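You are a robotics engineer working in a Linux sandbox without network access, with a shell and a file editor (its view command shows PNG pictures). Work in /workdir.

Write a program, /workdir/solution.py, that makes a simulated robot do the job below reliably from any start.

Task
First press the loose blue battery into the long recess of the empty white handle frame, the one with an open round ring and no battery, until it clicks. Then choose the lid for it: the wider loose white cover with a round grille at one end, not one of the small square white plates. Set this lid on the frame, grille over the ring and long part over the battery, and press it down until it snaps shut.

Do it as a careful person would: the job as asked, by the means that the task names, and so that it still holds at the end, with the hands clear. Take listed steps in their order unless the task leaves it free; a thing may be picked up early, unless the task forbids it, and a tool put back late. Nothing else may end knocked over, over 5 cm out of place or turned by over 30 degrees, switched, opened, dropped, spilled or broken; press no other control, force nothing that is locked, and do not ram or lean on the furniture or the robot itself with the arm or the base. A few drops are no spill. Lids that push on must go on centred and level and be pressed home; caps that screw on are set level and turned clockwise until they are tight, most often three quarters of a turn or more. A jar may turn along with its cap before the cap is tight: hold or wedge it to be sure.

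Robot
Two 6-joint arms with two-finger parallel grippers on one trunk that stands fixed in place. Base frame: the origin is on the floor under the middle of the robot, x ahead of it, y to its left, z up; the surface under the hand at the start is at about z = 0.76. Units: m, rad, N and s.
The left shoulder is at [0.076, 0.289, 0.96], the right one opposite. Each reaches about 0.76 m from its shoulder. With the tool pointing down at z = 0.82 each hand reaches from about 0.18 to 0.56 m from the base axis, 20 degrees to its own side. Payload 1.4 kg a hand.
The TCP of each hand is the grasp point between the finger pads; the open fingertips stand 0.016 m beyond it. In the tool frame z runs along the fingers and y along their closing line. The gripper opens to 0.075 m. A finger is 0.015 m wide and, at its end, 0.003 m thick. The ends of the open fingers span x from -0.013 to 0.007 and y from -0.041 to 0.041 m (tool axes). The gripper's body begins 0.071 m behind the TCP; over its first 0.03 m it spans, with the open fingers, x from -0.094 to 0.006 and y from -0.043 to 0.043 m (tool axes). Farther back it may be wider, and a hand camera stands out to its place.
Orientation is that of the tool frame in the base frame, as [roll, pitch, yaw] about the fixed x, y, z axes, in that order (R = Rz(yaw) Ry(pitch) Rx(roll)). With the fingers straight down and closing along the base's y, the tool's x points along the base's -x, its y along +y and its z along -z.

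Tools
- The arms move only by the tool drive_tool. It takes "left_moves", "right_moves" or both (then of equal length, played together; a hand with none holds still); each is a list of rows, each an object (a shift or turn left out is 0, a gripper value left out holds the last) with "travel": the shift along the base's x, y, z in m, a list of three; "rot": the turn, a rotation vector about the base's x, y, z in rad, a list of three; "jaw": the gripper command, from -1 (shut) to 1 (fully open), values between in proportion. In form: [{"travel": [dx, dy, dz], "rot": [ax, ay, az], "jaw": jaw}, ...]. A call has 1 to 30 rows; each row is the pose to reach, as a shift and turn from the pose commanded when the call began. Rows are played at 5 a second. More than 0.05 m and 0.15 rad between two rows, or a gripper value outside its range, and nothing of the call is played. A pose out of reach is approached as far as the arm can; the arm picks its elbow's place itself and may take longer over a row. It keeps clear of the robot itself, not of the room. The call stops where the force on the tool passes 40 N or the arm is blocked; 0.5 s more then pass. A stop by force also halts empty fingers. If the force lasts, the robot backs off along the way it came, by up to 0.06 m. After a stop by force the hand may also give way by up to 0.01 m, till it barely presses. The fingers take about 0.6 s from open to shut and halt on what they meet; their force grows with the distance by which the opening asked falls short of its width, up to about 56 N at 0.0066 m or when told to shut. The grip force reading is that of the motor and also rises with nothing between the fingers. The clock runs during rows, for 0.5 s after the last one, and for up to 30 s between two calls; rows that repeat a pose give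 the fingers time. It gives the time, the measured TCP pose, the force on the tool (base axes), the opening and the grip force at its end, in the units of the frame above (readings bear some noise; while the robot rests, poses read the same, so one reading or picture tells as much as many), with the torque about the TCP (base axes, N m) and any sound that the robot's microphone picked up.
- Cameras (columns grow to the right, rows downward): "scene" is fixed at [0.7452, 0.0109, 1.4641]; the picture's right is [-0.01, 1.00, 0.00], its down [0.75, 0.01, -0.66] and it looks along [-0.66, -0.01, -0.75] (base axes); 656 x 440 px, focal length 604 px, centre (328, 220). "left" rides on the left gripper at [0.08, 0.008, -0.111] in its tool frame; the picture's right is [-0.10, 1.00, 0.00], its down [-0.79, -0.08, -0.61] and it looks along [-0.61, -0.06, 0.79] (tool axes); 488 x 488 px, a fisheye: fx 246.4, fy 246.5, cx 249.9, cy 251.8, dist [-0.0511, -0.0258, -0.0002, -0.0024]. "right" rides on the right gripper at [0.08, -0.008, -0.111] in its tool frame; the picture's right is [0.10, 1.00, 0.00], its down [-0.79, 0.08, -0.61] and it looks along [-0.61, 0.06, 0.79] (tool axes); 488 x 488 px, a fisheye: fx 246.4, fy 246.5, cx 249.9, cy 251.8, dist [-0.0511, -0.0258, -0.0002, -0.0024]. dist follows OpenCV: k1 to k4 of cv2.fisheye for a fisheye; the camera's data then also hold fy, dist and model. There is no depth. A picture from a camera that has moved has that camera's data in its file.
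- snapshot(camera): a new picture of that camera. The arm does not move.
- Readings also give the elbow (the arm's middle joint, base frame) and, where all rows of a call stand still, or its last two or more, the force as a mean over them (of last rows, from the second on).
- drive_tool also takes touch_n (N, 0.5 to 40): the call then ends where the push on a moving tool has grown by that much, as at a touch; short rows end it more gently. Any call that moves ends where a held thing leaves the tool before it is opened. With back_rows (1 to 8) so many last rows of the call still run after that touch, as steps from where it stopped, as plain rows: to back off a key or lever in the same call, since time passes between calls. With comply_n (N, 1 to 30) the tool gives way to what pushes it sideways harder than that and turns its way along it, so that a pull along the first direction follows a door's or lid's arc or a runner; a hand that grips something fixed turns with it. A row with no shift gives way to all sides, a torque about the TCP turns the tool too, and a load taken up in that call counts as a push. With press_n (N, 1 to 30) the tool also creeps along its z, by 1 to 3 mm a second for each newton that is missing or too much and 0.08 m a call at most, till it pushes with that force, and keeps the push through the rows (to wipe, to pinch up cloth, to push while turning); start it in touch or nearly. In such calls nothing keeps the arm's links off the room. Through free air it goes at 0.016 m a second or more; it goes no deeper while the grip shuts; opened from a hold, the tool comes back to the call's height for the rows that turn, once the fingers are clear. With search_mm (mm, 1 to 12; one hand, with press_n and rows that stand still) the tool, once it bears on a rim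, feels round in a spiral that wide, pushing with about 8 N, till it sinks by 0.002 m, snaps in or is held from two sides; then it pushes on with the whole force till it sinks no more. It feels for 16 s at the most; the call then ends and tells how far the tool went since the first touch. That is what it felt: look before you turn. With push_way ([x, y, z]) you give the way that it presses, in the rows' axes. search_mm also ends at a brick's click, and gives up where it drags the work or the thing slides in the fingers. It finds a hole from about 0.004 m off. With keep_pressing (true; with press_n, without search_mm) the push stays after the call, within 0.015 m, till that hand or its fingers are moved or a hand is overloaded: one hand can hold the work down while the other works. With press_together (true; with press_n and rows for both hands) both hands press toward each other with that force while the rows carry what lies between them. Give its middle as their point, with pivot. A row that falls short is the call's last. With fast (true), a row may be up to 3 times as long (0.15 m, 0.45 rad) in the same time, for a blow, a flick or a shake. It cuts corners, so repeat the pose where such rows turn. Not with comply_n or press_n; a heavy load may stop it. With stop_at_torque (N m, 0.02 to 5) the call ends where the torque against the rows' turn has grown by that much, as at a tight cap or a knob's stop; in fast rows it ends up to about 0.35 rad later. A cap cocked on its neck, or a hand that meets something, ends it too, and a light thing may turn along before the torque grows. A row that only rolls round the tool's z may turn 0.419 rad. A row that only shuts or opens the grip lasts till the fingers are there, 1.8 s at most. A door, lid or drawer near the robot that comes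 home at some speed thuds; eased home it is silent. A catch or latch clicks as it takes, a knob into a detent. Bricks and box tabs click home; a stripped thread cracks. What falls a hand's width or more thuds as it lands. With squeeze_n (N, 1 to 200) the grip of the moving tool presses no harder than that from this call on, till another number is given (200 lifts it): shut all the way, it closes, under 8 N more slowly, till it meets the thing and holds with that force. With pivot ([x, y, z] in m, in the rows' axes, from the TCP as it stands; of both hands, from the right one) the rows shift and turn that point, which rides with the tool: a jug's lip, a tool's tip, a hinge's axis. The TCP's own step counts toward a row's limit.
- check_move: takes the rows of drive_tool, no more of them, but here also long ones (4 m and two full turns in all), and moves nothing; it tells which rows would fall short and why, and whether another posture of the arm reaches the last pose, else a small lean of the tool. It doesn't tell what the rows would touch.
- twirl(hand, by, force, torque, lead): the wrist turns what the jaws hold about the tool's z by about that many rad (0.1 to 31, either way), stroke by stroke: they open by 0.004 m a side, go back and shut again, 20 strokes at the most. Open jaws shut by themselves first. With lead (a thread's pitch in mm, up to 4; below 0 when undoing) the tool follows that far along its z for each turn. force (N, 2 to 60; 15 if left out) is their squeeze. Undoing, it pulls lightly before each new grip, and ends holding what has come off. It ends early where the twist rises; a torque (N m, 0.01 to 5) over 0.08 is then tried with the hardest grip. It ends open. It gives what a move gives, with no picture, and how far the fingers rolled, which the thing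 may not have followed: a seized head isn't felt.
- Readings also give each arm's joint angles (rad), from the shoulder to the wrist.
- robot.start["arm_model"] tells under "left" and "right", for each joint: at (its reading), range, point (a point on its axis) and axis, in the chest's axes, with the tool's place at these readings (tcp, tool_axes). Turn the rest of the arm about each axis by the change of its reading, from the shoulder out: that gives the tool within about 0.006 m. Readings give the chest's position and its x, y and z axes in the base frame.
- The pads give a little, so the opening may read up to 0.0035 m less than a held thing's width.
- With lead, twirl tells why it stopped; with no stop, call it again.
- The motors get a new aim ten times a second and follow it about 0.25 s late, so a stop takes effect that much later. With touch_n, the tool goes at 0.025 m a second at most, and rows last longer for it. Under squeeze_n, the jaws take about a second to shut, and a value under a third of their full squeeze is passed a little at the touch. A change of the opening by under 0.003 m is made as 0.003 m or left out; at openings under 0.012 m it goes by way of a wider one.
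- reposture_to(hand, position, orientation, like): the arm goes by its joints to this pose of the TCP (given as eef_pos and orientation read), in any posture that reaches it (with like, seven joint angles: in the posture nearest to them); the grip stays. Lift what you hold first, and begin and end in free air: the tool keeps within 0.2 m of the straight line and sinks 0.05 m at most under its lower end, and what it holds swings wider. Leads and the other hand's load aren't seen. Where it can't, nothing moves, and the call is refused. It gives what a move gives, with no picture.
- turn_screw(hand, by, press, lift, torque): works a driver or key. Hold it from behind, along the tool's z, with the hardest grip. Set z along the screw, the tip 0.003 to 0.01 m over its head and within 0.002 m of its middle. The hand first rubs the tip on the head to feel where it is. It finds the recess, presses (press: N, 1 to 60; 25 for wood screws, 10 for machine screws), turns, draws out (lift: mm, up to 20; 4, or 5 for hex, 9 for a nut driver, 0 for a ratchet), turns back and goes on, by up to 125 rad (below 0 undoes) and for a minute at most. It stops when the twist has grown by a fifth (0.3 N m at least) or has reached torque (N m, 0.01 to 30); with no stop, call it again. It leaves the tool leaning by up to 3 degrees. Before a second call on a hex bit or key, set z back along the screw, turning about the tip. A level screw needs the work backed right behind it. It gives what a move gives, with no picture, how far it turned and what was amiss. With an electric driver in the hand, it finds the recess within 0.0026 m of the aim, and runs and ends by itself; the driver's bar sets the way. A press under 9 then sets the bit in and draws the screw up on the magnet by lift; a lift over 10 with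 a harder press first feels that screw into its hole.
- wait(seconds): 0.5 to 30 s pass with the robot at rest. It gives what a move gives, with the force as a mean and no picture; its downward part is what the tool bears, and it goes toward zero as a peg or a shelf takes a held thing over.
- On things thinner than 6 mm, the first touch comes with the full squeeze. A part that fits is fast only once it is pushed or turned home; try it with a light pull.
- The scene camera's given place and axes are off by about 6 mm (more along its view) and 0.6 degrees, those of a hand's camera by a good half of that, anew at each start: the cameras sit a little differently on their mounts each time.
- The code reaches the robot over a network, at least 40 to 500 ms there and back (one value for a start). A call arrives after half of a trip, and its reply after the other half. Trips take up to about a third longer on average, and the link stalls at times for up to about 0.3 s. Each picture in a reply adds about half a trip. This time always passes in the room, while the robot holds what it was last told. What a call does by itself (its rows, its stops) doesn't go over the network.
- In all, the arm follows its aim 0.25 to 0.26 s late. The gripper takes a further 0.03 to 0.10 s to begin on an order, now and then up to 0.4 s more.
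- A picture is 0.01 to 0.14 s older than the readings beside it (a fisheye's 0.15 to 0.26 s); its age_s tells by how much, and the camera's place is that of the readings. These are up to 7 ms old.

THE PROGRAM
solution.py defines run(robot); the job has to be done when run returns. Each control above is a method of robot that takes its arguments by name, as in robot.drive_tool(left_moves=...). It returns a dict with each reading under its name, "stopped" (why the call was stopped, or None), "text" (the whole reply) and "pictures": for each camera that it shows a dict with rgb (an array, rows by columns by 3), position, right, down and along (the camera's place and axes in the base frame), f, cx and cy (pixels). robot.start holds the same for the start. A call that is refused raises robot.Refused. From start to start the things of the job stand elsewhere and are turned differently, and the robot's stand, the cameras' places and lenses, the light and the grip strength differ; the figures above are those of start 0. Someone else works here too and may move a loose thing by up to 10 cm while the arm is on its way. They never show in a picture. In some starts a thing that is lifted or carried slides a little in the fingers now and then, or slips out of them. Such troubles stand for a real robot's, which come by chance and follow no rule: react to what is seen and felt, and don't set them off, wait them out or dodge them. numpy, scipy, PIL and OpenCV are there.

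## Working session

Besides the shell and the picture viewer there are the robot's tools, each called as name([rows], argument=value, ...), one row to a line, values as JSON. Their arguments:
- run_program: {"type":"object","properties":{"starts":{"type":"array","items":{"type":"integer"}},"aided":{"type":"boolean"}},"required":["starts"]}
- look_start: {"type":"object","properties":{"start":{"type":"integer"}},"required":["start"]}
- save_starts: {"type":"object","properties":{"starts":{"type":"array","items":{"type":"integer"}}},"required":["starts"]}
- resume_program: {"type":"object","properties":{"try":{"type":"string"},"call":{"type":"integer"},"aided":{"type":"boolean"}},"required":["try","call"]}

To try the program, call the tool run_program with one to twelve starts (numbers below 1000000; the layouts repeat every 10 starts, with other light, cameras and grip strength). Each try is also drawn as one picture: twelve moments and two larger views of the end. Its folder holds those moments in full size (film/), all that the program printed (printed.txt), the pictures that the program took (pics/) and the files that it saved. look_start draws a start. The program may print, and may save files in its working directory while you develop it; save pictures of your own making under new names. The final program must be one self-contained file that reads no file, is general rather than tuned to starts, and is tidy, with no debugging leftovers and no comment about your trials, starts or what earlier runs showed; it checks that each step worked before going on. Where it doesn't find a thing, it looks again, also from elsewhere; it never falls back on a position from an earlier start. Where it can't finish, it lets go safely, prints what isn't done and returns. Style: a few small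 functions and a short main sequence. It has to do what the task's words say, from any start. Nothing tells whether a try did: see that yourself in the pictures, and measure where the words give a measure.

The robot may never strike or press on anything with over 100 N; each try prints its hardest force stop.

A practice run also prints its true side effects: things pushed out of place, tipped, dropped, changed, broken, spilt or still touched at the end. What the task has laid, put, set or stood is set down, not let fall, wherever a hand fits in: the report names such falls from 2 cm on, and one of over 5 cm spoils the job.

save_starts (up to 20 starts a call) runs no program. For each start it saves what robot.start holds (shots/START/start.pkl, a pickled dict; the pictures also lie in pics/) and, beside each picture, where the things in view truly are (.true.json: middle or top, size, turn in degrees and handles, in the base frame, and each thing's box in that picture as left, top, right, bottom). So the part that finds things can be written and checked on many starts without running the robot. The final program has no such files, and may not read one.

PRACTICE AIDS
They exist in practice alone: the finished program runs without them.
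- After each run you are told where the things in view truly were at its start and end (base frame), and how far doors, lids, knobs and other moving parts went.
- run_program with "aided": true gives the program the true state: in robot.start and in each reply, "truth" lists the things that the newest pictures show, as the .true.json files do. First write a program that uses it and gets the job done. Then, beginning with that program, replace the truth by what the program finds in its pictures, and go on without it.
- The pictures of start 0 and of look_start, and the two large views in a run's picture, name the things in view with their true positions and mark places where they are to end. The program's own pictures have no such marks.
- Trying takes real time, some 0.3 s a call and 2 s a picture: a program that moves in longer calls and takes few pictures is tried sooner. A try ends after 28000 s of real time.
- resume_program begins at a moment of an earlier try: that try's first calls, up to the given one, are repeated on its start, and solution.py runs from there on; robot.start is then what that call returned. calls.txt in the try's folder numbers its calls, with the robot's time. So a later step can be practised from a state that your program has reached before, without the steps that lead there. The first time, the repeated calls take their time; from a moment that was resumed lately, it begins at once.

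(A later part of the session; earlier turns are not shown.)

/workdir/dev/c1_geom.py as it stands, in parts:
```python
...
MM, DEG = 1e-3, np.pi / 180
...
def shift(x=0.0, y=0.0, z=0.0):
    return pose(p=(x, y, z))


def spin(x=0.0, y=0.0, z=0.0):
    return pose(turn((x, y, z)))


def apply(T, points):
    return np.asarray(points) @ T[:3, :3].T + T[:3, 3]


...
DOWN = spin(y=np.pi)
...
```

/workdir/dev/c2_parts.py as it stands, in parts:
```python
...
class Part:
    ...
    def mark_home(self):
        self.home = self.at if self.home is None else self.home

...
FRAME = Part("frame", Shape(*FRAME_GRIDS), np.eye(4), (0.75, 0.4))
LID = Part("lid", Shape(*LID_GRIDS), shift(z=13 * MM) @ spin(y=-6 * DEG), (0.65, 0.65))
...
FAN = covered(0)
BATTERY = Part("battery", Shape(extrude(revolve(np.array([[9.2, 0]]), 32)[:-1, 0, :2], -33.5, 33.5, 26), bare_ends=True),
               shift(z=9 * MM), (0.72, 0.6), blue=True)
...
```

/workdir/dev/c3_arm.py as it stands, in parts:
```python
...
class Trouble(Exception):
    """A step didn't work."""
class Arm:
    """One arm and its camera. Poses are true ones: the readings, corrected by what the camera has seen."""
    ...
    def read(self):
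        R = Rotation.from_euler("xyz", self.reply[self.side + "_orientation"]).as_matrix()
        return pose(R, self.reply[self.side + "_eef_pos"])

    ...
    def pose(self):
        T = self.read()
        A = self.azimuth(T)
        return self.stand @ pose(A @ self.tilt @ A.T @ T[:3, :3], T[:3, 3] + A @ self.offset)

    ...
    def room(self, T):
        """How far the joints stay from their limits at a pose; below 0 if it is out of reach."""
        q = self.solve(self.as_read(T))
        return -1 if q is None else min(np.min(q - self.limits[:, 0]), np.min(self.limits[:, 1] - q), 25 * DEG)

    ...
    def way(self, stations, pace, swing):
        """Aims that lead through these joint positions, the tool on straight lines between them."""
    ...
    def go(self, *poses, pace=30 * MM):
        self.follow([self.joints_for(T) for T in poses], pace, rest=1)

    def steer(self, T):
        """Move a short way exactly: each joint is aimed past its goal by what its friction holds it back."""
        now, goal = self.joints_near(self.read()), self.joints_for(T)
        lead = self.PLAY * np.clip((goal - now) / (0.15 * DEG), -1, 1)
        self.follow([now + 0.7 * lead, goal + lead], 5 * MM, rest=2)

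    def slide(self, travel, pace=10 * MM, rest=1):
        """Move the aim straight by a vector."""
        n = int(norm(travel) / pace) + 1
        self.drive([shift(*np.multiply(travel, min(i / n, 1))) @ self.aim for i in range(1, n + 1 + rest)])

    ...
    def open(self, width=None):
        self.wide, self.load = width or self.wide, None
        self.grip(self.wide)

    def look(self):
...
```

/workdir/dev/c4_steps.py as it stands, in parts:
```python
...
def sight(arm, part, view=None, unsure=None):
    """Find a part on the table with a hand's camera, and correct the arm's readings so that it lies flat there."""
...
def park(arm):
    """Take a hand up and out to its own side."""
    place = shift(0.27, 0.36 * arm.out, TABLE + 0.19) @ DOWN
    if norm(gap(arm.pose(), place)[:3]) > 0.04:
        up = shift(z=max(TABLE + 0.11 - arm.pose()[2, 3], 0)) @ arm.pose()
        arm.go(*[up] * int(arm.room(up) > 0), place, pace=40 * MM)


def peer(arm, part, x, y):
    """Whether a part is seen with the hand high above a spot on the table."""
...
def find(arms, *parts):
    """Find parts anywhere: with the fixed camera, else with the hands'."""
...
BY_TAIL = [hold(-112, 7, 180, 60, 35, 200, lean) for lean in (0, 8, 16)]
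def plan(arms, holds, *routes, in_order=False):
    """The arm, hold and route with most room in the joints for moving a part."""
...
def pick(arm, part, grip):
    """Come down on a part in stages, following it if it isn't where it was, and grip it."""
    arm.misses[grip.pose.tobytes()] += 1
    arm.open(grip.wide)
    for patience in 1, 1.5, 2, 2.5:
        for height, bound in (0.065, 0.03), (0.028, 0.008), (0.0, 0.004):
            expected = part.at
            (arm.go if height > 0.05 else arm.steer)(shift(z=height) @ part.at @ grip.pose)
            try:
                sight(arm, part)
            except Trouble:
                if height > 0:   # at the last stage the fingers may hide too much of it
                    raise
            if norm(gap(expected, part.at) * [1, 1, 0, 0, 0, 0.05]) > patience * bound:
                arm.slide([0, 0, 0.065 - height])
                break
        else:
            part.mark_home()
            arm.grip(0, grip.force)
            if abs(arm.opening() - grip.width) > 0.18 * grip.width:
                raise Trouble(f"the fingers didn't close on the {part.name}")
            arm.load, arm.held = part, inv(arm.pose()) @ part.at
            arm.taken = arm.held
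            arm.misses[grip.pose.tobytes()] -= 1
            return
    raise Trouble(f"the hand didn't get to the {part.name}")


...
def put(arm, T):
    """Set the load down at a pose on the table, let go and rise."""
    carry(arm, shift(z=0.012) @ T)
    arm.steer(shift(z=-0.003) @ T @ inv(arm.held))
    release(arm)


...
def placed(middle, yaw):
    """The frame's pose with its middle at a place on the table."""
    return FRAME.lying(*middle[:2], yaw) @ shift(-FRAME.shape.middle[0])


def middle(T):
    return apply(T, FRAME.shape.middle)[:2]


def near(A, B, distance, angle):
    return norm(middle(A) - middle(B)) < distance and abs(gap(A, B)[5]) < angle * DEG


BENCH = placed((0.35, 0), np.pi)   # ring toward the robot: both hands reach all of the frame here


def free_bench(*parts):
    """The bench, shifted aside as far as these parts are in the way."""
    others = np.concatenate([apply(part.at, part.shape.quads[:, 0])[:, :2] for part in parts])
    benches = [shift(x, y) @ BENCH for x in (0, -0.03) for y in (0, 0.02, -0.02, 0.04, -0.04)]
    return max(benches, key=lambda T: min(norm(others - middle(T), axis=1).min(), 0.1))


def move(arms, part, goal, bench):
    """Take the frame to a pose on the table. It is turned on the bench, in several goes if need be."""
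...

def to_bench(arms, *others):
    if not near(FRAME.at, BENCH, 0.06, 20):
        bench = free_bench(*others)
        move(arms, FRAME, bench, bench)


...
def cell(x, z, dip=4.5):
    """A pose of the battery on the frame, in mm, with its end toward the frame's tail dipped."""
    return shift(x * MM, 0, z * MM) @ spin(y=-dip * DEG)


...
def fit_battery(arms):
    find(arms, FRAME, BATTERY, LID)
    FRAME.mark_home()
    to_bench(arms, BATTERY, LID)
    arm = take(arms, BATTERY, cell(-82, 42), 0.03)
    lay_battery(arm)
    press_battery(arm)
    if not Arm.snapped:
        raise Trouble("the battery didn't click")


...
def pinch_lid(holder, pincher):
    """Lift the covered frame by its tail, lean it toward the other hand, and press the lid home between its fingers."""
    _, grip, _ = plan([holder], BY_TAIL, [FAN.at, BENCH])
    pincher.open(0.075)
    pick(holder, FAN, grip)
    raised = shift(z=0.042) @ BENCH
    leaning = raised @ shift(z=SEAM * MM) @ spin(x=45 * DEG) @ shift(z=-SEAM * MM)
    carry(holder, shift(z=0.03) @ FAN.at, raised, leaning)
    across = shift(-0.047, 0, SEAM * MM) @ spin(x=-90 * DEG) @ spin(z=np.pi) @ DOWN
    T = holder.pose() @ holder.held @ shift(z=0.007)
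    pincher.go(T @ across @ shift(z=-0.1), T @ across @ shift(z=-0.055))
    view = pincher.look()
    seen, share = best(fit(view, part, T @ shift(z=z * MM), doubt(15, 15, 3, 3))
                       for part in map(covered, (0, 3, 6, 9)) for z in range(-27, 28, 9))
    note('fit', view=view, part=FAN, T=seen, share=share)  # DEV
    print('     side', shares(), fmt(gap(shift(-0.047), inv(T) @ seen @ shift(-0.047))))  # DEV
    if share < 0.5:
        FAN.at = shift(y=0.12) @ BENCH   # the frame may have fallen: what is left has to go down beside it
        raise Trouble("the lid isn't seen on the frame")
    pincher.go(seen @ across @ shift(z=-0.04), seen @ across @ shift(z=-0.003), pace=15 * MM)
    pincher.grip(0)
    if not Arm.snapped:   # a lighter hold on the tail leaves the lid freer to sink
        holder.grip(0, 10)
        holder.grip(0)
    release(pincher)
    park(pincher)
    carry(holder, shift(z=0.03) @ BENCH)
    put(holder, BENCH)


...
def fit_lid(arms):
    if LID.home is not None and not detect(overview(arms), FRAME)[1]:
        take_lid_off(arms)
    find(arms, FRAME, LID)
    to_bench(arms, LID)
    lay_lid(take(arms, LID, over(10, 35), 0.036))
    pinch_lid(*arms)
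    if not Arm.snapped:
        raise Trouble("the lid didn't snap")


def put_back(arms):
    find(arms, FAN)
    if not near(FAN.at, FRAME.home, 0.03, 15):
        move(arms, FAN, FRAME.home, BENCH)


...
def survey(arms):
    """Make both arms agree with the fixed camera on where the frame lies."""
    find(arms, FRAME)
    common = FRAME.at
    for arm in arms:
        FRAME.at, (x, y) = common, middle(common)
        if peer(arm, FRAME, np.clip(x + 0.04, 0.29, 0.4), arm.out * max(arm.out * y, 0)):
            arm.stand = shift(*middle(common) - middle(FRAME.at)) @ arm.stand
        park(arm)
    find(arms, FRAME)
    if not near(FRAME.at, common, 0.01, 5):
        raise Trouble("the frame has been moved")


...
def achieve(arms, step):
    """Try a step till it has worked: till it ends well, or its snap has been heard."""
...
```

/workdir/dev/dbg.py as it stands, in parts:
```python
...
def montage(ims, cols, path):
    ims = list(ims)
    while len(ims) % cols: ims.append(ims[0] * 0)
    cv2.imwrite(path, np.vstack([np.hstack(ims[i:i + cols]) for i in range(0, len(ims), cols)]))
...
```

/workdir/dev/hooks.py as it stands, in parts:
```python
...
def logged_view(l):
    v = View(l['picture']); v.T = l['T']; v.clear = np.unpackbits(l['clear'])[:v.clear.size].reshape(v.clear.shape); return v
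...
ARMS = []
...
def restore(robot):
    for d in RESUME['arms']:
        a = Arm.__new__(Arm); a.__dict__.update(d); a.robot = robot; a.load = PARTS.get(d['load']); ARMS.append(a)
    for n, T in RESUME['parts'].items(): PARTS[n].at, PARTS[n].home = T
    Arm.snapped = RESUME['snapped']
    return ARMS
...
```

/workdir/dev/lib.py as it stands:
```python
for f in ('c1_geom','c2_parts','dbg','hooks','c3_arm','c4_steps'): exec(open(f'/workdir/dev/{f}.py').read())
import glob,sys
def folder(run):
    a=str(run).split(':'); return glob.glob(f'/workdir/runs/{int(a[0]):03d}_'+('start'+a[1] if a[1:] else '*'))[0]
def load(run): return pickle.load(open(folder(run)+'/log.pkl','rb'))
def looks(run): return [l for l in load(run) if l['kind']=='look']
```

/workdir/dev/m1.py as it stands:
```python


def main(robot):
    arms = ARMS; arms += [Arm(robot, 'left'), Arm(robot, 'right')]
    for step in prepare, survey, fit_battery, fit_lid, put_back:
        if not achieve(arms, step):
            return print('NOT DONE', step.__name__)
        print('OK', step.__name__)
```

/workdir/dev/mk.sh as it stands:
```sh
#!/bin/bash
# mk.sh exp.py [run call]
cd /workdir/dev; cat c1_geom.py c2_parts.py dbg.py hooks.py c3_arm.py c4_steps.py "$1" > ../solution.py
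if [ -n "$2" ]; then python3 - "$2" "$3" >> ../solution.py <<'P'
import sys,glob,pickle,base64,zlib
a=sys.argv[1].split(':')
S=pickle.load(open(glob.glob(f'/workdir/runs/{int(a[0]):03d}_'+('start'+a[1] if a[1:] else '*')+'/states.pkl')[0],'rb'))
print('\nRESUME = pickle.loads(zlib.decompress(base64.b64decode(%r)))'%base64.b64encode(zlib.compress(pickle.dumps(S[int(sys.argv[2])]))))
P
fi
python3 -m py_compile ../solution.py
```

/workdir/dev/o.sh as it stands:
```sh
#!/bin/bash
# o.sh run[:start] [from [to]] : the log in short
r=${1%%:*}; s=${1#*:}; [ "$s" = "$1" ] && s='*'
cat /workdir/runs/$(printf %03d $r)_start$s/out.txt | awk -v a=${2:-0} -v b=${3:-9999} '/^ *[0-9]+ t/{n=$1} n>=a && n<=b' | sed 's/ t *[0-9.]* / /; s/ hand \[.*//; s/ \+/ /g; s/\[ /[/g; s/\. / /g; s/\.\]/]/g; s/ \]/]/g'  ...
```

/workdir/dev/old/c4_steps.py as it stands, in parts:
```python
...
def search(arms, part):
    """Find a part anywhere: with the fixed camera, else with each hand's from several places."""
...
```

```bash
cd /workdir; B=1 W=150 dev/o.sh 68:60 331 430 | sed 's/ off\[[^]]*\]//' | sed -n '1,/OK fit_battery/p' | grep -v "^ see\|^ find" | cut -c1-100 | tail -42; python3 - <<'E'
exec(open('/workdir/dev/lib.py').read())
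# battery pitch history before each press: middle z and foot z at the release
import re
for d in sorted(glob.glob('runs/0[56]*')):
    L=[l for l in open(d+'/out.txt')]
    out=[]
    for i,l in enumerate(L):
        m=re.search(r' w(9\.\d|10\.\d) .* b\[\s*(\S+)\s+(\S+)\s+(\S+)\s*\] y(\S+) t(\S+) z(\S+)',l)
        if m: out.append('%d/%s'%(float(m.group(4)),m.group(7))+('*' if 'snap' in l else ''))
        if 'snap' in l and m: break
    if out: print(d[5:],' '.join(out[:14]))
E
```

```text
351 l p[334 168 848] F[0 1 1] w40.3 F[304 4] -178 b[-86.5 -0.8 19] y5 t48 z1
353 l p[334 168 853] F[0 1 1] w40.3 F[304 4] -178 b[-86.5 -0.8 19] y5 t48 z1
354 l p[407 -24 849] F[-5 6 -1] w40.3 F[304 4] -178 b[-86.5 -0.8 19] y5 t48 z1
356 l p[382 3 808] F[2 -4 -0] w40.3 F[304 4] -178 b[-86.5 -0.8 19] y5 t48 z1
358 l p[378 3 782] F[-1 2 2] w40.3 F[304 4] -178 b[-86.5 -0.8 19] y5 t48 z1
360 l p[374 7 831] F[-0 0 -3] w40.3 F[304 4] -178 b[-86.5 -0.8 19] y5 t48 z1
361 l p[373 3 840] F[3 -2 -1] w40.3 F[304 4] -178 b[-86.5 -0.8 19] y5 t48 z1
363 l p[378 0 809] F[-0 0 2] w40.3 F[304 4] -178 b[-86.5 -0.8 19] y5 t48 z1
365 l p[386 2 779] F[-1 0 1] w40.3 F[304 4] -178 b[-86.5 -0.8 19] y5 t48 z1
367 l p[383 5 830] F[-0 -0 -2] w40.3 F[302 9] 180 b[-86.5 -1 19] y5 t47 z1
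368 l p[376 5 842] F[5 -4 0] w40.3 F[302 9] 180 b[-86.5 -1 19] y5 t47 z1
370 l p[387 2 808] F[-2 0 1] w40.3 F[302 9] 180 b[-86.5 -1 19] y5 t47 z1
372 l p[379 4 782] F[2 -1 2] w40.3 F[302 9] 180 b[-86.5 -0 19] y5 t43 z2
374 l p[379 1 781] F[2 -1 2] w16.6 F[302 9] 180 b[-86.5 -0 19] y5 t45 z1
375 l p[378 4 807] F[1 -0 -2] w16.6 F[301 11] 179 b[-86.5 -1.6 44] y6 t44 z26
376 l p[426 3 824] F[-7 6 -1] w16.6 F[301 11] 179 
 rel [-126.7 2.1 64.0 mm | -0.0 -9.4 4.1 deg]
378 l p[388 7 807] F[5 -2 -0] w16.6 F[301 11] 179 b[-97.4 -5.8 33] y7 t44 z16
 rel [-99.3 -5.9 33.4 mm | -0.5 -7.3 -0.1 deg]
380 l p[368 5 799] F[3 -3 -2] w16.6 F[301 11] 179 b[-78.4 -3.5 25] y4 t44 z10
 rel [-75.2 -3.8 26.5 mm | -1.1 -2.7 0.1 deg]
382 l p[374 3 796] F[-4 2 0] w16.6 F[301 11] 179 b[-82.5 0.5 25] y6 t45 z8
 rel [-78.9 0.3 26.7 mm | -0.6 -4.3 -0.3 deg]
384 l p[376 4 798] F[-2 1 -0] w16.6 F[301 11] 179 b[-84.5 -1.6 25] y7 t45 z8
 rel [-80.0 -1.0 26.3 mm | -0.3 -4.9 -0.2 deg]
386 l p[376 4 792] F[-1 -0 4] w16.6 F[301 11] 179 b[-84.5 -1.6 20] y7 t45 z4
 rel [-81.6 -1.5 21.4 mm | -0.7 -5.0 0.1 deg]
388 l p[382 3 792] F[-4 3 1] w16.6 F[304 9] 180 b[-86.5 -1 19] y6 t46 z2
 rel [-86.2 -0.6 20.2 mm | -0.1 -6.6 -1.3 deg]
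390 l p[380 2 791] F[2 -3 -0] w16.6 F[305 7] -178 b[-86.5 0.2 17] y2 t46 z2
 rel [-89.5 0.0 17.8 mm | 0.2 -5.7 -1.4 deg]
392 l p[381 2 790] F[2 -2 1] w21.8 F[305 7] -178 b[-86.5 0.2 17] y2 t46 z2
393 l p[379 3 807] F[1 -0 -2] w21.8 F[305 8] -178 b[-86.5 0.2 17] y2 t46 z2
394 l p[380 3 809] F[1 -2 -2] w9.2 F[305 8] -178 b[-86.5 0.2 17] y2 t46 z2
395 l p[383 3 808] F[-3 4 -0] w9.2 F[305 8] -178 b[-86.5 0.2 17] y2 t46 z2
397 l p[385 4 804] F[1 -0 2] w9.2 F[305 8] -178 b[-86.5 0.2 17] y2 t50 z2
399 l p[385 4 802] F[-3 2 5] w9.6 F[305 8] -178 b[-86.5 0.2 15] y-1 t55 z2
400 l p[384 4 799] F[-3 1 7] w9.6 F[305 8] -178 b[-86.5 0.2 13] y-6 t55 z-1
401 l p[385 4 797] F[-2 0 9] w9.6 ['heard: snap'] F[305 8] -178 b[-86.5 0.2 11] y-2 t55 z-1
402 l p[385 4 796] F[-2 2 12] w9.6 F[305 8] -178 b[-86.5 0.2 11] y-2 t56 z-2
403 l p[383 6 829] F[1 -0 -2] w9.2 F[305 8] -178 b[-85.5 0.2 11] y-2 t56 z-1
OK fit_batteryTraceback (most recent call last):
  File "<stdin>", line 5, in <module>
FileNotFoundError: [Errno 2] No such file or directory: 'runs/051_start10/out.txt'
```

```bash
cd /workdir; cat > dev/e1.py <<'E'


def main(robot):
    arms = restore(robot); arm = arms[0]
    arm.reply = robot.start
    hand = pose((inv(FRAME.at) @ arm.pose())[:3, :3]) @ shift(-0.003, 0, -0.016)
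    for x in (-64,):
        for height in 40, 33:
            arm.steer(FRAME.at @ cell(x, height, 0) @ hand)
            sight(arm, FRAME)
        arm.steer(FRAME.at @ cell(x, 26, 0) @ hand)
        for _ in range(10):
            if not Arm.snapped:
                arm.slide([0, 0, -0.006], pace=4 * MM, rest=2)
        arm.go(shift(z=0.04) @ arm.pose())
        arm.look()
E
bash dev/mk.sh e1.py 68:60 91; sed -n 88,94p runs/068_start60/calls.txt | cut -c1-150
```

```text
88 164.3 s drive_tool
89 166.0 s drive_tool
90 167.9 s drive_tool
91 169.7 s drive_tool
92 171.4 s drive_tool
93 172.8 s drive_tool
94 176.1 s drive_tool
```

resume_program(try="068_start60", call=91, aided=true)

```text
start 60: the program ran to its end; ended at 197 s after 18 calls; force stops 0; side effects: none; picture: runs/069_start60/film.png
truly, at the start (base frame, m): handle frame middle [0.338, -0.043, 0.771], turned -103.0 degrees; rear shell middle [0.387, -0.2, 0.779], turned 90.0 degrees; battery cell middle [0.335, 0.17, 0.769], turned 90.0 degrees; screw tray middle [0.619, 0.028, 0.773], turned 94.0 degrees; screw tray middle [0.638, 0.115, 0.773], turned 96.0 degrees
truly, at the end (base frame, m): handle frame middle [0.35, 0.008, 0.771], turned 89.0 degrees; battery cell middle [0.385, 0.007, 0.778], turned 90.0 degrees; rear shell middle [0.387, -0.2, 0.779], turned 90.0 degrees; screw tray middle [0.619, 0.028, 0.773], turned 94.0 degrees; screw tray middle [0.638, 0.115, 0.773], turned 96.0 degrees; fan rotor middle [0.588, -0.422, 0.793], turned to 0.0 degrees (shut 0.0, open 360.0); motor housing middle [0.588, -0.422, 0.773], turned -135.0 degrees; driver bit middle [0.623, 0.315, 0.778], turned to 0.0 degrees (shut 0.0, open 360.0); cooling plate middle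 [0.669, -0.451, 0.762], turned 82.0 degrees
truly, parts that move: vane wheel turns from 0 (shut) to 360 (open) degrees: 0 at the start, 0 to 0 on the way, 0 at the end; fan rotor turns from 0 (shut) to 360 (open) degrees: 0 at the start, 0 to 0 on the way, 0 at the end; driver bit turns from 0 (shut) to 360 (open) degrees: 0 at the start, 0 to 0 on the way, 0 at the end
```

```bash
cd /workdir; B=1 dev/o.sh 69 | cut -c1-110; cat dev/crop.py; python3 - <<'E'
exec(open('/workdir/dev/lib.py').read())
ims=[]
L=looks('68:60')
for l in (L[19],L[21],L[22],L[23],looks(69)[-1]):
    v=logged_view(l); im=v.rgb[..., ::-1].astype(np.uint8)
    ims.append(cv2.resize(im[190:430,170:330],None,fx=2.4,fy=2.4,interpolation=cv2.INTER_CUBIC))
montage(ims,5,'pics/m0.png')
E
```

```text
 92 l p[363 -1 814] off[-1 1 -6] F[5 -3 -1] w9.6 F[299 9] 179 b[-86.5 0.4 18] y0 t17 z1
 see frame f0.96 #0 fix [0.1 -0.0 1.5 mm | -0.3 -0.8 -0.0 deg] moved [-0.1 -1.3] -0.0
 94 l p[364 -3 808] off[-0 0 -4] F[5 -4 1] w9.6 F[299 9] 179 b[-86.5 0.4 18] y0 t17 z1
 see frame f0.95 #1 fix [-0.0 0.0 -0.6 mm | 0.0 0.0 -0.0 deg] moved [0 -0.2] 0.0
 96 l p[365 -2 808] off[3 -2 12] F[3 -2 4] w9.6 F[299 9] 179 b[-86.5 0.4 18] y0 t17 z1
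 97 l p[365 -2 807] off[3 -2 17] F[3 -2 8] w9.6 F[299 9] 179 b[-86.5 0.4 18] y0 t17 z1
 98 l p[364 -2 807] off[3 -2 23] F[3 -2 10] w9.6 F[299 9] 179 b[-86.5 0.4 18] y0 t18 z0
 99 l p[364 -1 806] off[2 -1 28] F[2 -0 11] w9.6 F[299 9] 179 b[-86.5 0.4 17] y0 t20 z0
100 l p[364 -1 805] off[2 -1 33] F[3 -0 14] w9.6 F[299 9] 179 b[-86.5 0.4 17] y1 t21 z0
101 l p[364 -1 805] off[2 -1 38] F[3 -1 17] w9.6 F[299 9] 179 b[-86.5 0.4 17] y1 t21 z0
102 l p[364 -1 804] off[2 -1 44] F[1 -1 18] w9.6 F[299 9] 179 b[-86.5 0.4 17] y1 t21 z0
103 l p[364 -1 804] off[2 -1 50] F[-0 1 20] w9.6 F[299 9] 179 b[-86.5 0.4 17] y1 t21 z0
104 l p[364 -2 803] off[2 -1 55] F[1 1 23] w9.6 F[299 9] 179 b[-86.5 0.4 17] y1 t21 z0
105 l p[364 -2 803] off[2 -2 61] F[-1 2 26] w9.6 F[299 9] 179 b[-86.5 0.4 17] y1 t21 z0
106 l p[364 -2 802] off[2 -1 66] F[-1 4 26] w10.0 F[299 9] 179 b[-86.5 0.4 17] y1 t21 z0
107 l p[363 1 834] off[-1 3 -8] F[5 -5 -0] w9.6 F[299 9] 179 b[-86.5 0.4 18] y1 t21 z0
import cv2,sys,glob,numpy as np
fs=sys.argv[1:]
ims=[cv2.resize(cv2.imread(f)[20:340,84:404],None,fx=1.5,fy=1.5,interpolation=cv2.INTER_CUBIC) for f in fs]
for im,f in zip(ims,fs): cv2.putText(im,f.split('/')[-1],(5,20),0,0.6,(255,255,255))
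while len(ims)%4: ims.append(ims[0]*0)
cv2.imwrite('/workdir/pics/m0.png',np.vstack([np.hstack(ims[i:i+4]) for i in range(0,len(ims),4)]))
```

View /workdir/pics/m0.png

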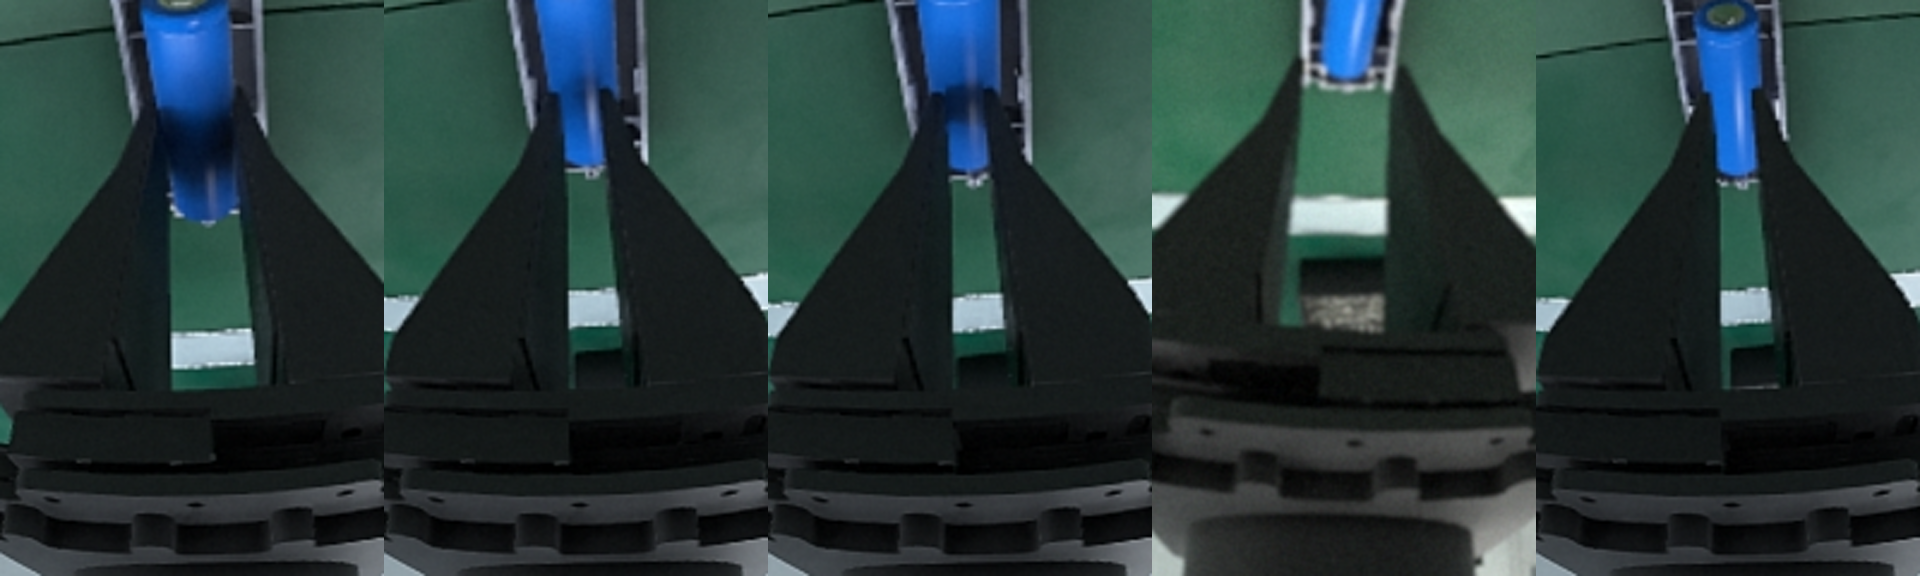

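```bash
cd /workdir; python3 - <<'E'
p='dev/c4_steps.py'; s=open(p).read()
def rep(a,b,n=1):
    global s
    assert s.count(a)>=1,a
    s=s.replace(a,b)
rep('''BENCH = placed((0.35, 0), np.pi)   # ring toward the robot: both hands reach all of the frame here


def free_bench(*parts):
    """The bench, shifted aside as far as these parts are in the way."""
    others = np.concatenate([apply(part.at, part.shape.quads[:, 0])[:, :2] for part in parts])
    benches = [shift(x, y) @ BENCH for x in (0, -0.03) for y in (0, 0.02, -0.02, 0.04, -0.04)]
    return max(benches, key=lambda T: min(norm(others - middle(T), axis=1).min(), 0.1))
''','''def workplace(arms):
    """The frame's pose, ring toward the robot, at which both hands reach all of it."""
    return placed(np.mean([apply(arm.stand, (0.35, 0, 0)) for arm in arms], 0), np.pi)
''')
rep('''def to_bench(arms, *others):
    if not near(FRAME.at, BENCH, 0.06, 20):
        bench = free_bench(*others)
        move(arms, FRAME, bench, bench)
''','''def to_workplace(arms, *others):
    """Find the parts and get the frame to the work place, or as near it as the others leave room."""
    find(arms, FRAME, *others)
    FRAME.mark_home()
    if not near(FRAME.at, workplace(arms), 0.06, 20):
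        taken = np.concatenate([apply(part.at, part.shape.quads[:, 0])[:, :2] for part in others])
        places = [shift(x, y) @ workplace(arms) for x in (0, -0.03) for y in (0, 0.02, -0.02, 0.04, -0.04)]
        place = max(places, key=lambda T: min(norm(taken - middle(T), axis=1).min(), 0.1))
        move(arms, FRAME, place, place)
        find(arms, *others)
''')
rep('''    find(arms, FRAME, BATTERY, LID)
    FRAME.mark_home()
    to_bench(arms, BATTERY, LID)
''','''    to_workplace(arms, BATTERY, LID)
''')
rep('''    find(arms, FRAME, LID)
    to_bench(arms, LID)
''','''    to_workplace(arms, LID)
''')
rep('''    _, grip, _ = plan([holder], BY_TAIL, [FAN.at, BENCH])''','''    bench = workplace([holder, pincher])
    _, grip, _ = plan([holder], BY_TAIL, [FAN.at, bench])''')
rep("move(arms, FAN, FRAME.home, BENCH)","move(arms, FAN, FRAME.home, workplace(arms))")
s=s.replace("@ BENCH","@ bench").replace("put(holder, BENCH)","put(holder, bench)")
assert 'BENCH' not in s
rep('''    common = FRAME.at
    for arm in arms:
        FRAME.at, (x, y) = common, middle(common)
        if peer(arm, FRAME, np.clip(x + 0.04, 0.29, 0.4), arm.out * max(arm.out * y, 0)):
            arm.stand = shift(*middle(common) - middle(FRAME.at)) @ arm.stand
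        park(arm)
    find(arms, FRAME)
    if not near(FRAME.at, common, 0.01, 5):
        raise Trouble("the frame has been moved")
''','''    common, stands = FRAME.at, []
    for arm in arms:
        FRAME.at, (x, y) = common, middle(common)
        peer(arm, FRAME, np.clip(x + 0.04, 0.29, 0.4), arm.out * max(arm.out * y, 0))
        stands.append(shift(*middle(common) - middle(FRAME.at)))
        park(arm)
    find(arms, FRAME)
    if not near(FRAME.at, common, 0.012, 6):
        raise Trouble("the frame has been moved")
    for arm, stand in zip(arms, stands):
        arm.stand = stand
''')
rep("arm.misses[grip.pose.tobytes()] -= 1","arm.misses[grip.pose.tobytes()] -= 0.8   # a little is left, so that repeated attempts vary")
open(p,'w').write(s)
E
bash dev/mk.sh m1.py
python3 - <<'E'
import pickle,glob,numpy as np
from numpy.linalg import norm
for d in sorted(glob.glob('/workdir/runs/0[5-6]*')):
    try: L=pickle.load(open(d+'/log.pkl','rb'))
    except Exception as e: continue
    last={}; 
    for i,l in enumerate(L):
        if l['kind']!='drive': continue
        r=l['reply']
        low=min(r['left_eef_pos'][2],r['right_eef_pos'][2])<0.835
        for n in list(last): last[n][1]|= any(r[s+'_eef_pos'][2]<0.86 and norm(np.array(r[s+'_eef_pos'][:2])-last[n][0][:2])<0.1 and r[s+'_eef_pos'][2]<0.835 for s in('left','right'))
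        for t in r.get('truth') or []:
            n=t['name']
            if n not in('handle frame','rear shell','battery cell'): continue
            c=np.array(t['centre'])
            if n in last and not last[n][1] and norm(c-last[n][0])>0.01 and last[n][0][2]<0.783 and c[2]<0.783 and min(r['left_grip_width'],r['right_grip_width'])>0.036: print(d[-11:],i,n,last[n][0].round(3),c.round(3),r['clock'])
            last[n]=[c,any(r[s+'_eef_pos'][2]<0.835 and norm(np.array(r[s+'_eef_pos'][:2])-c[:2])<0.1 for s in('left','right'))]
E
```

```text
(no output)
```

```bash
cd /workdir; cat > dev/e2.py <<'E'


_pick = pick
_done = set()
def pick(arm, part, grip):
    rng = np.random.default_rng(int(arm.reply['clock'] * 10))
    def bump(p):
        for _ in range(50):
            a = rng.uniform(0, 6.28); c = apply(p.at, p.shape.middle)
            T = shift(0.095 * np.cos(a), 0.095 * np.sin(a)) @ shift(*c) @ spin(z=rng.uniform(-0.5, 0.5)) @ shift(*-c) @ p.at
            if arm.room(shift(z=0.065) @ T @ (grip.pose if p is part else shift(-0.05) @ spin(z=np.pi) @ DOWN)) > 10 * DEG and T[0, 3] > 0.24: break
        print('Bump', p.name, (T[:2, 3] - p.at[:2, 3]).round(3)); p.at = T
    first = part.name not in _done and part is not FAN
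    _done.add(part.name)
    if first: bump(part)
    _pick(arm, part, grip)
    if first and part in (BATTERY, LID): bump(FRAME)

def main(robot):
    arms = ARMS; arms += [Arm(robot, 'left'), Arm(robot, 'right')]
    for step in prepare, survey, fit_battery, fit_lid, put_back:
        if not achieve(arms, step):
            return print('NOT DONE', step.__name__)
        print('OK', step.__name__)
E
bash dev/mk.sh e2.py
```

```text
(no output)
```

run_program(starts=[61,62,63,64], aided=true)

```text
start 61: the program ran to its end; ended at 590 s after 297 calls; force stops 0; side effects: none; picture: runs/070_start61/film.png
truly, at the start (base frame, m): handle frame middle [0.275, 0.013, 0.771], turned -50.0 degrees; rear shell middle [0.437, -0.2, 0.779], turned 90.0 degrees; battery cell middle [0.385, 0.17, 0.769], turned 90.0 degrees; screw tray middle [0.669, 0.028, 0.773], turned 94.0 degrees; fan rotor middle [0.638, -0.422, 0.793], turned to 0.0 degrees (shut 0.0, open 360.0); screw tray middle [0.688, 0.115, 0.773], turned 96.0 degrees; motor housing middle [0.638, -0.422, 0.773], turned -135.0 degrees; vane wheel middle [0.488, 0.47, 0.783], turned to 0.0 degrees (shut 0.0, open 360.0); driver bit middle [0.673, 0.315, 0.778], turned to 0.0 degrees (shut 0.0, open 360.0)
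truly, at the end (base frame, m): handle frame middle [0.272, 0.035, 0.771], turned -51.0 degrees; vane wheel middle [0.488, 0.47, 0.783], turned to 0.0 degrees (shut 0.0, open 360.0); rear shell middle [0.273, 0.035, 0.784], turned -51.0 degrees; air speed tester middle [0.547, 0.508, 0.778], turned 90.0 degrees; fan rotor middle [0.638, -0.422, 0.793], turned to 0.0 degrees (shut 0.0, open 360.0); cell charger plug middle [0.488, 0.66, 0.83], turned 90.0 degrees; motor housing middle [0.638, -0.422, 0.773], turned -135.0 degrees
truly, parts that move: fan rotor turns from 0 (shut) to 360 (open) degrees: 0 at the start, 0 to 0 on the way, 0 at the end; vane wheel turns from 0 (shut) to 360 (open) degrees: 0 at the start, 0 to 0 on the way, 0 at the end; driver bit turns from 0 (shut) to 360 (open) degrees: 0 at the start, 0 to 0 on the way, 0 at the end; fan rotor turns from 0 (shut) to 360 (open) degrees: 0 at the start, 0 to 0 on the way, 0 at the end; fan rotor turns from 0 (shut) to 360 (open) degrees: 0 at the start, 0 to 0 on the way, 0 at the end; fan button slides from 0 (shut) to 1 (open) mm: -0 at the start, -0 to -0 on the way, -0 at the end; driver lever turns from 0 (shut) to 7 (open) degrees: -0 at the start, -0 to -0 on the way, -0 at the end
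OK prepare
OK survey
Bump frame [-0.056  0.058]
Bump battery [-0.005 -0.095]
Bump frame [ 0.036 -0.113]
OK fit_battery
Bump lid [0.018 0.095]
Bump frame [0.096 0.007]
Trouble: what the left hand sees doesn't fit its readings.
Bump lid on the frame [0.09  0.021]
OK fit_lid
OK put_back

start 62: the program ran to its end; ended at 289 s after 177 calls; force stops 0; side effects: none; picture: runs/070_start62/film.png
truly, at the start (base frame, m): handle frame middle [0.217, -0.07, 0.771], turned 9.0 degrees; battery cell middle [0.335, 0.22, 0.769], turned 90.0 degrees; rear shell middle [0.387, -0.15, 0.779], turned 90.0 degrees; screw tray middle [0.619, 0.078, 0.773], turned 94.0 degrees; screw tray middle [0.638, 0.165, 0.773], turned 96.0 degrees; fan rotor middle [0.588, -0.372, 0.793], turned to 0.0 degrees (shut 0.0, open 360.0); motor housing middle [0.588, -0.372, 0.773], turned -135.0 degrees
truly, at the end (base frame, m): handle frame middle [0.217, -0.071, 0.771], turned 6.0 degrees; vane wheel middle [0.438, 0.52, 0.783], turned to 0.0 degrees (shut 0.0, open 360.0); motor plug middle [0.535, -0.329, 0.763], turned -130.0 degrees; motor lead middle [0.555, -0.342, 0.775]; air speed tester middle [0.497, 0.558, 0.778], turned 90.0 degrees; fan rotor middle [0.588, -0.372, 0.793], turned to 0.0 degrees (shut 0.0, open 360.0); rear shell middle [0.217, -0.07, 0.784], turned 6.0 degrees; motor housing middle [0.588, -0.372, 0.773], turned -135.0 degrees; driver bit middle [0.623, 0.365, 0.778], turned to 0.0 degrees (shut 0.0, open 360.0); cooling plate middle [0.669, -0.401, 0.762], turned 82.0 degrees
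truly, parts that move: fan rotor turns from 0 (shut) to 360 (open) degrees: 0 at the start, 0 to 0 on the way, 0 at the end; vane wheel turns from 0 (shut) to 360 (open) degrees: 0 at the start, 0 to 0 on the way, 0 at the end; driver bit turns from 0 (shut) to 360 (open) degrees: 0 at the start, 0 to 0 on the way, 0 at the end; fan rotor turns from 0 (shut) to 360 (open) degrees: 0 at the start, 0 to 0 on the way, 0 at the end; fan rotor turns from 0 (shut) to 360 (open) degrees: 0 at the start, 0 to 0 on the way, 0 at the end; driver lever turns from 0 (shut) to 7 (open) degrees: -0 at the start, -0 to -0 on the way, -0 at the end; fan button slides from 0 (shut) to 1 (open) mm: -0 at the start, -0 to -0 on the way, -0 at the end
OK prepare
OK survey
Bump frame [ 0.074 -0.004]
Bump battery [-0.042  0.085]
Bump frame [-0.039 -0.083]
OK fit_battery
Bump lid [-0.066 -0.053]
Trouble: the lid isn't seen.
OK fit_lid
OK put_back

start 63: the program ran to its end; ended at 253 s after 133 calls; force stops 0; side effects: none; picture: runs/070_start63/film.png
truly, at the start (base frame, m): handle frame middle [0.369, 0.003, 0.771], turned 90.0 degrees; rear shell middle [0.387, -0.2, 0.779], turned 90.0 degrees; battery cell middle [0.335, 0.17, 0.769], turned 90.0 degrees; screw tray middle [0.619, 0.028, 0.773], turned 94.0 degrees; screw tray middle [0.638, 0.115, 0.773], turned 96.0 degrees; driver bit middle [0.623, 0.315, 0.778], turned to 0.0 degrees (shut 0.0, open 360.0); vane wheel middle [0.438, 0.47, 0.783], turned to 0.0 degrees (shut 0.0, open 360.0); fan rotor middle [0.588, -0.422, 0.793], turned to 0.0 degrees (shut 0.0, open 360.0); motor housing middle [0.588, -0.422, 0.773], turned -135.0 degrees
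truly, at the end (base frame, m): handle frame middle [0.354, -0.01, 0.771], turned 96.0 degrees; air speed tester middle [0.497, 0.508, 0.778], turned 90.0 degrees; motor plug middle [0.535, -0.379, 0.763], turned -130.0 degrees; motor lead middle [0.555, -0.392, 0.775]; cell charger plug middle [0.438, 0.66, 0.83], turned 90.0 degrees; rear shell middle [0.352, -0.01, 0.784], turned 96.0 degrees; fan rotor middle [0.588, -0.422, 0.793], turned to 0.0 degrees (shut 0.0, open 360.0); motor housing middle [0.588, -0.422, 0.773], turned -135.0 degrees; driver bit middle [0.623, 0.315, 0.778], turned to 0.0 degrees (shut 0.0, open 360.0); cell charger cord middle [0.484, 0.7, 0.769]
truly, parts that move: driver bit turns from 0 (shut) to 360 (open) degrees: 0 at the start, 0 to 0 on the way, 0 at the end; vane wheel turns from 0 (shut) to 360 (open) degrees: 0 at the start, 0 to 0 on the way, 0 at the end; fan rotor turns from 0 (shut) to 360 (open) degrees: 0 at the start, 0 to 0 on the way, 0 at the end; fan rotor turns from 0 (shut) to 360 (open) degrees: 0 at the start, 0 to 0 on the way, 0 at the end; fan rotor turns from 0 (shut) to 360 (open) degrees: 0 at the start, 0 to 0 on the way, 0 at the end; driver lever turns from 0 (shut) to 7 (open) degrees: -0 at the start, -0 to -0 on the way, -0 at the end; fan button slides from 0 (shut) to 1 (open) mm: -0 at the start, -0 to -0 on the way, -0 at the end
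OK prepare
OK survey
Bump battery [ 0.025 -0.092]
Bump frame [-0.025  0.111]
OK fit_battery
Bump lid [ 0.094 -0.017]
Bump frame [ 0.029 -0.098]
Trouble: the right hand doesn't reach [ 0.556 -0.226  0.834].
OK fit_lid
OK put_back

start 64: the program ran to its end; ended at 690 s after 365 calls; force stops 0; side effects: none; picture: runs/070_start64/film.png
truly, at the start (base frame, m): handle frame middle [0.255, 0.049, 0.771], turned 83.0 degrees; rear shell middle [0.387, -0.2, 0.779], turned 90.0 degrees; battery cell middle [0.335, 0.17, 0.769], turned 90.0 degrees; screw tray middle [0.619, 0.028, 0.773], turned 94.0 degrees; screw tray middle [0.638, 0.115, 0.773], turned 96.0 degrees; vane wheel middle [0.438, 0.47, 0.783], turned to 0.0 degrees (shut 0.0, open 360.0); driver bit middle [0.623, 0.315, 0.778], turned to 0.0 degrees (shut 0.0, open 360.0); fan rotor middle [0.588, -0.422, 0.793], turned to 0.0 degrees (shut 0.0, open 360.0)
truly, at the end (base frame, m): handle frame middle [0.261, 0.052, 0.771], turned 83.0 degrees; vane wheel middle [0.438, 0.47, 0.783], turned to 0.0 degrees (shut 0.0, open 360.0); motor plug middle [0.535, -0.379, 0.763], turned -130.0 degrees; motor lead middle [0.555, -0.392, 0.775]; rear shell middle [0.259, 0.052, 0.784], turned 83.0 degrees; air speed tester middle [0.497, 0.508, 0.778], turned 90.0 degrees; fan rotor middle [0.588, -0.422, 0.793], turned to 0.0 degrees (shut 0.0, open 360.0); motor housing middle [0.588, -0.422, 0.773], turned -135.0 degrees; driver bit middle [0.623, 0.315, 0.778], turned to 0.0 degrees (shut 0.0, open 360.0); cooling plate middle [0.669, -0.451, 0.762], turned 82.0 degrees
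truly, parts that move: vane wheel turns from 0 (shut) to 360 (open) degrees: 0 at the start, 0 to 0 on the way, 0 at the end; driver bit turns from 0 (shut) to 360 (open) degrees: 0 at the start, 0 to 0 on the way, 0 at the end; fan rotor turns from 0 (shut) to 360 (open) degrees: 0 at the start, 0 to 0 on the way, 0 at the end; fan rotor turns from 0 (shut) to 360 (open) degrees: 0 at the start, 0 to 0 on the way, 0 at the end; fan rotor turns from 0 (shut) to 360 (open) degrees: 0 at the start, 0 to 0 on the way, 0 at the end; fan button slides from 0 (shut) to 1 (open) mm: -0 at the start, -0 to -0 on the way, -0 at the end; driver lever turns from 0 (shut) to 7 (open) degrees: -0 at the start, -0 to -0 on the way, -0 at the end
OK prepare
OK survey
Bump frame [ 0.089 -0.051]
Bump battery [0.084 0.045]
Bump frame [-0.015  0.09 ]
OK fit_battery
Bump lid [0.045 0.091]
Bump frame [ 0.058 -0.068]
Trouble: the frame isn't seen.
Trouble: the left arm was stopped: stopped in row 5 (left hand): the held thing left the tool; the commanded pose is now the measured one.
Bump lid on the frame [ 0.073 -0.08 ]
Trouble: the left arm was stopped: stopped in row 6 (left hand): the held thing left the tool; the commanded pose is now the measured one.
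Trouble: the lid isn't seen on the frame.
OK fit_lid
OK put_back
```

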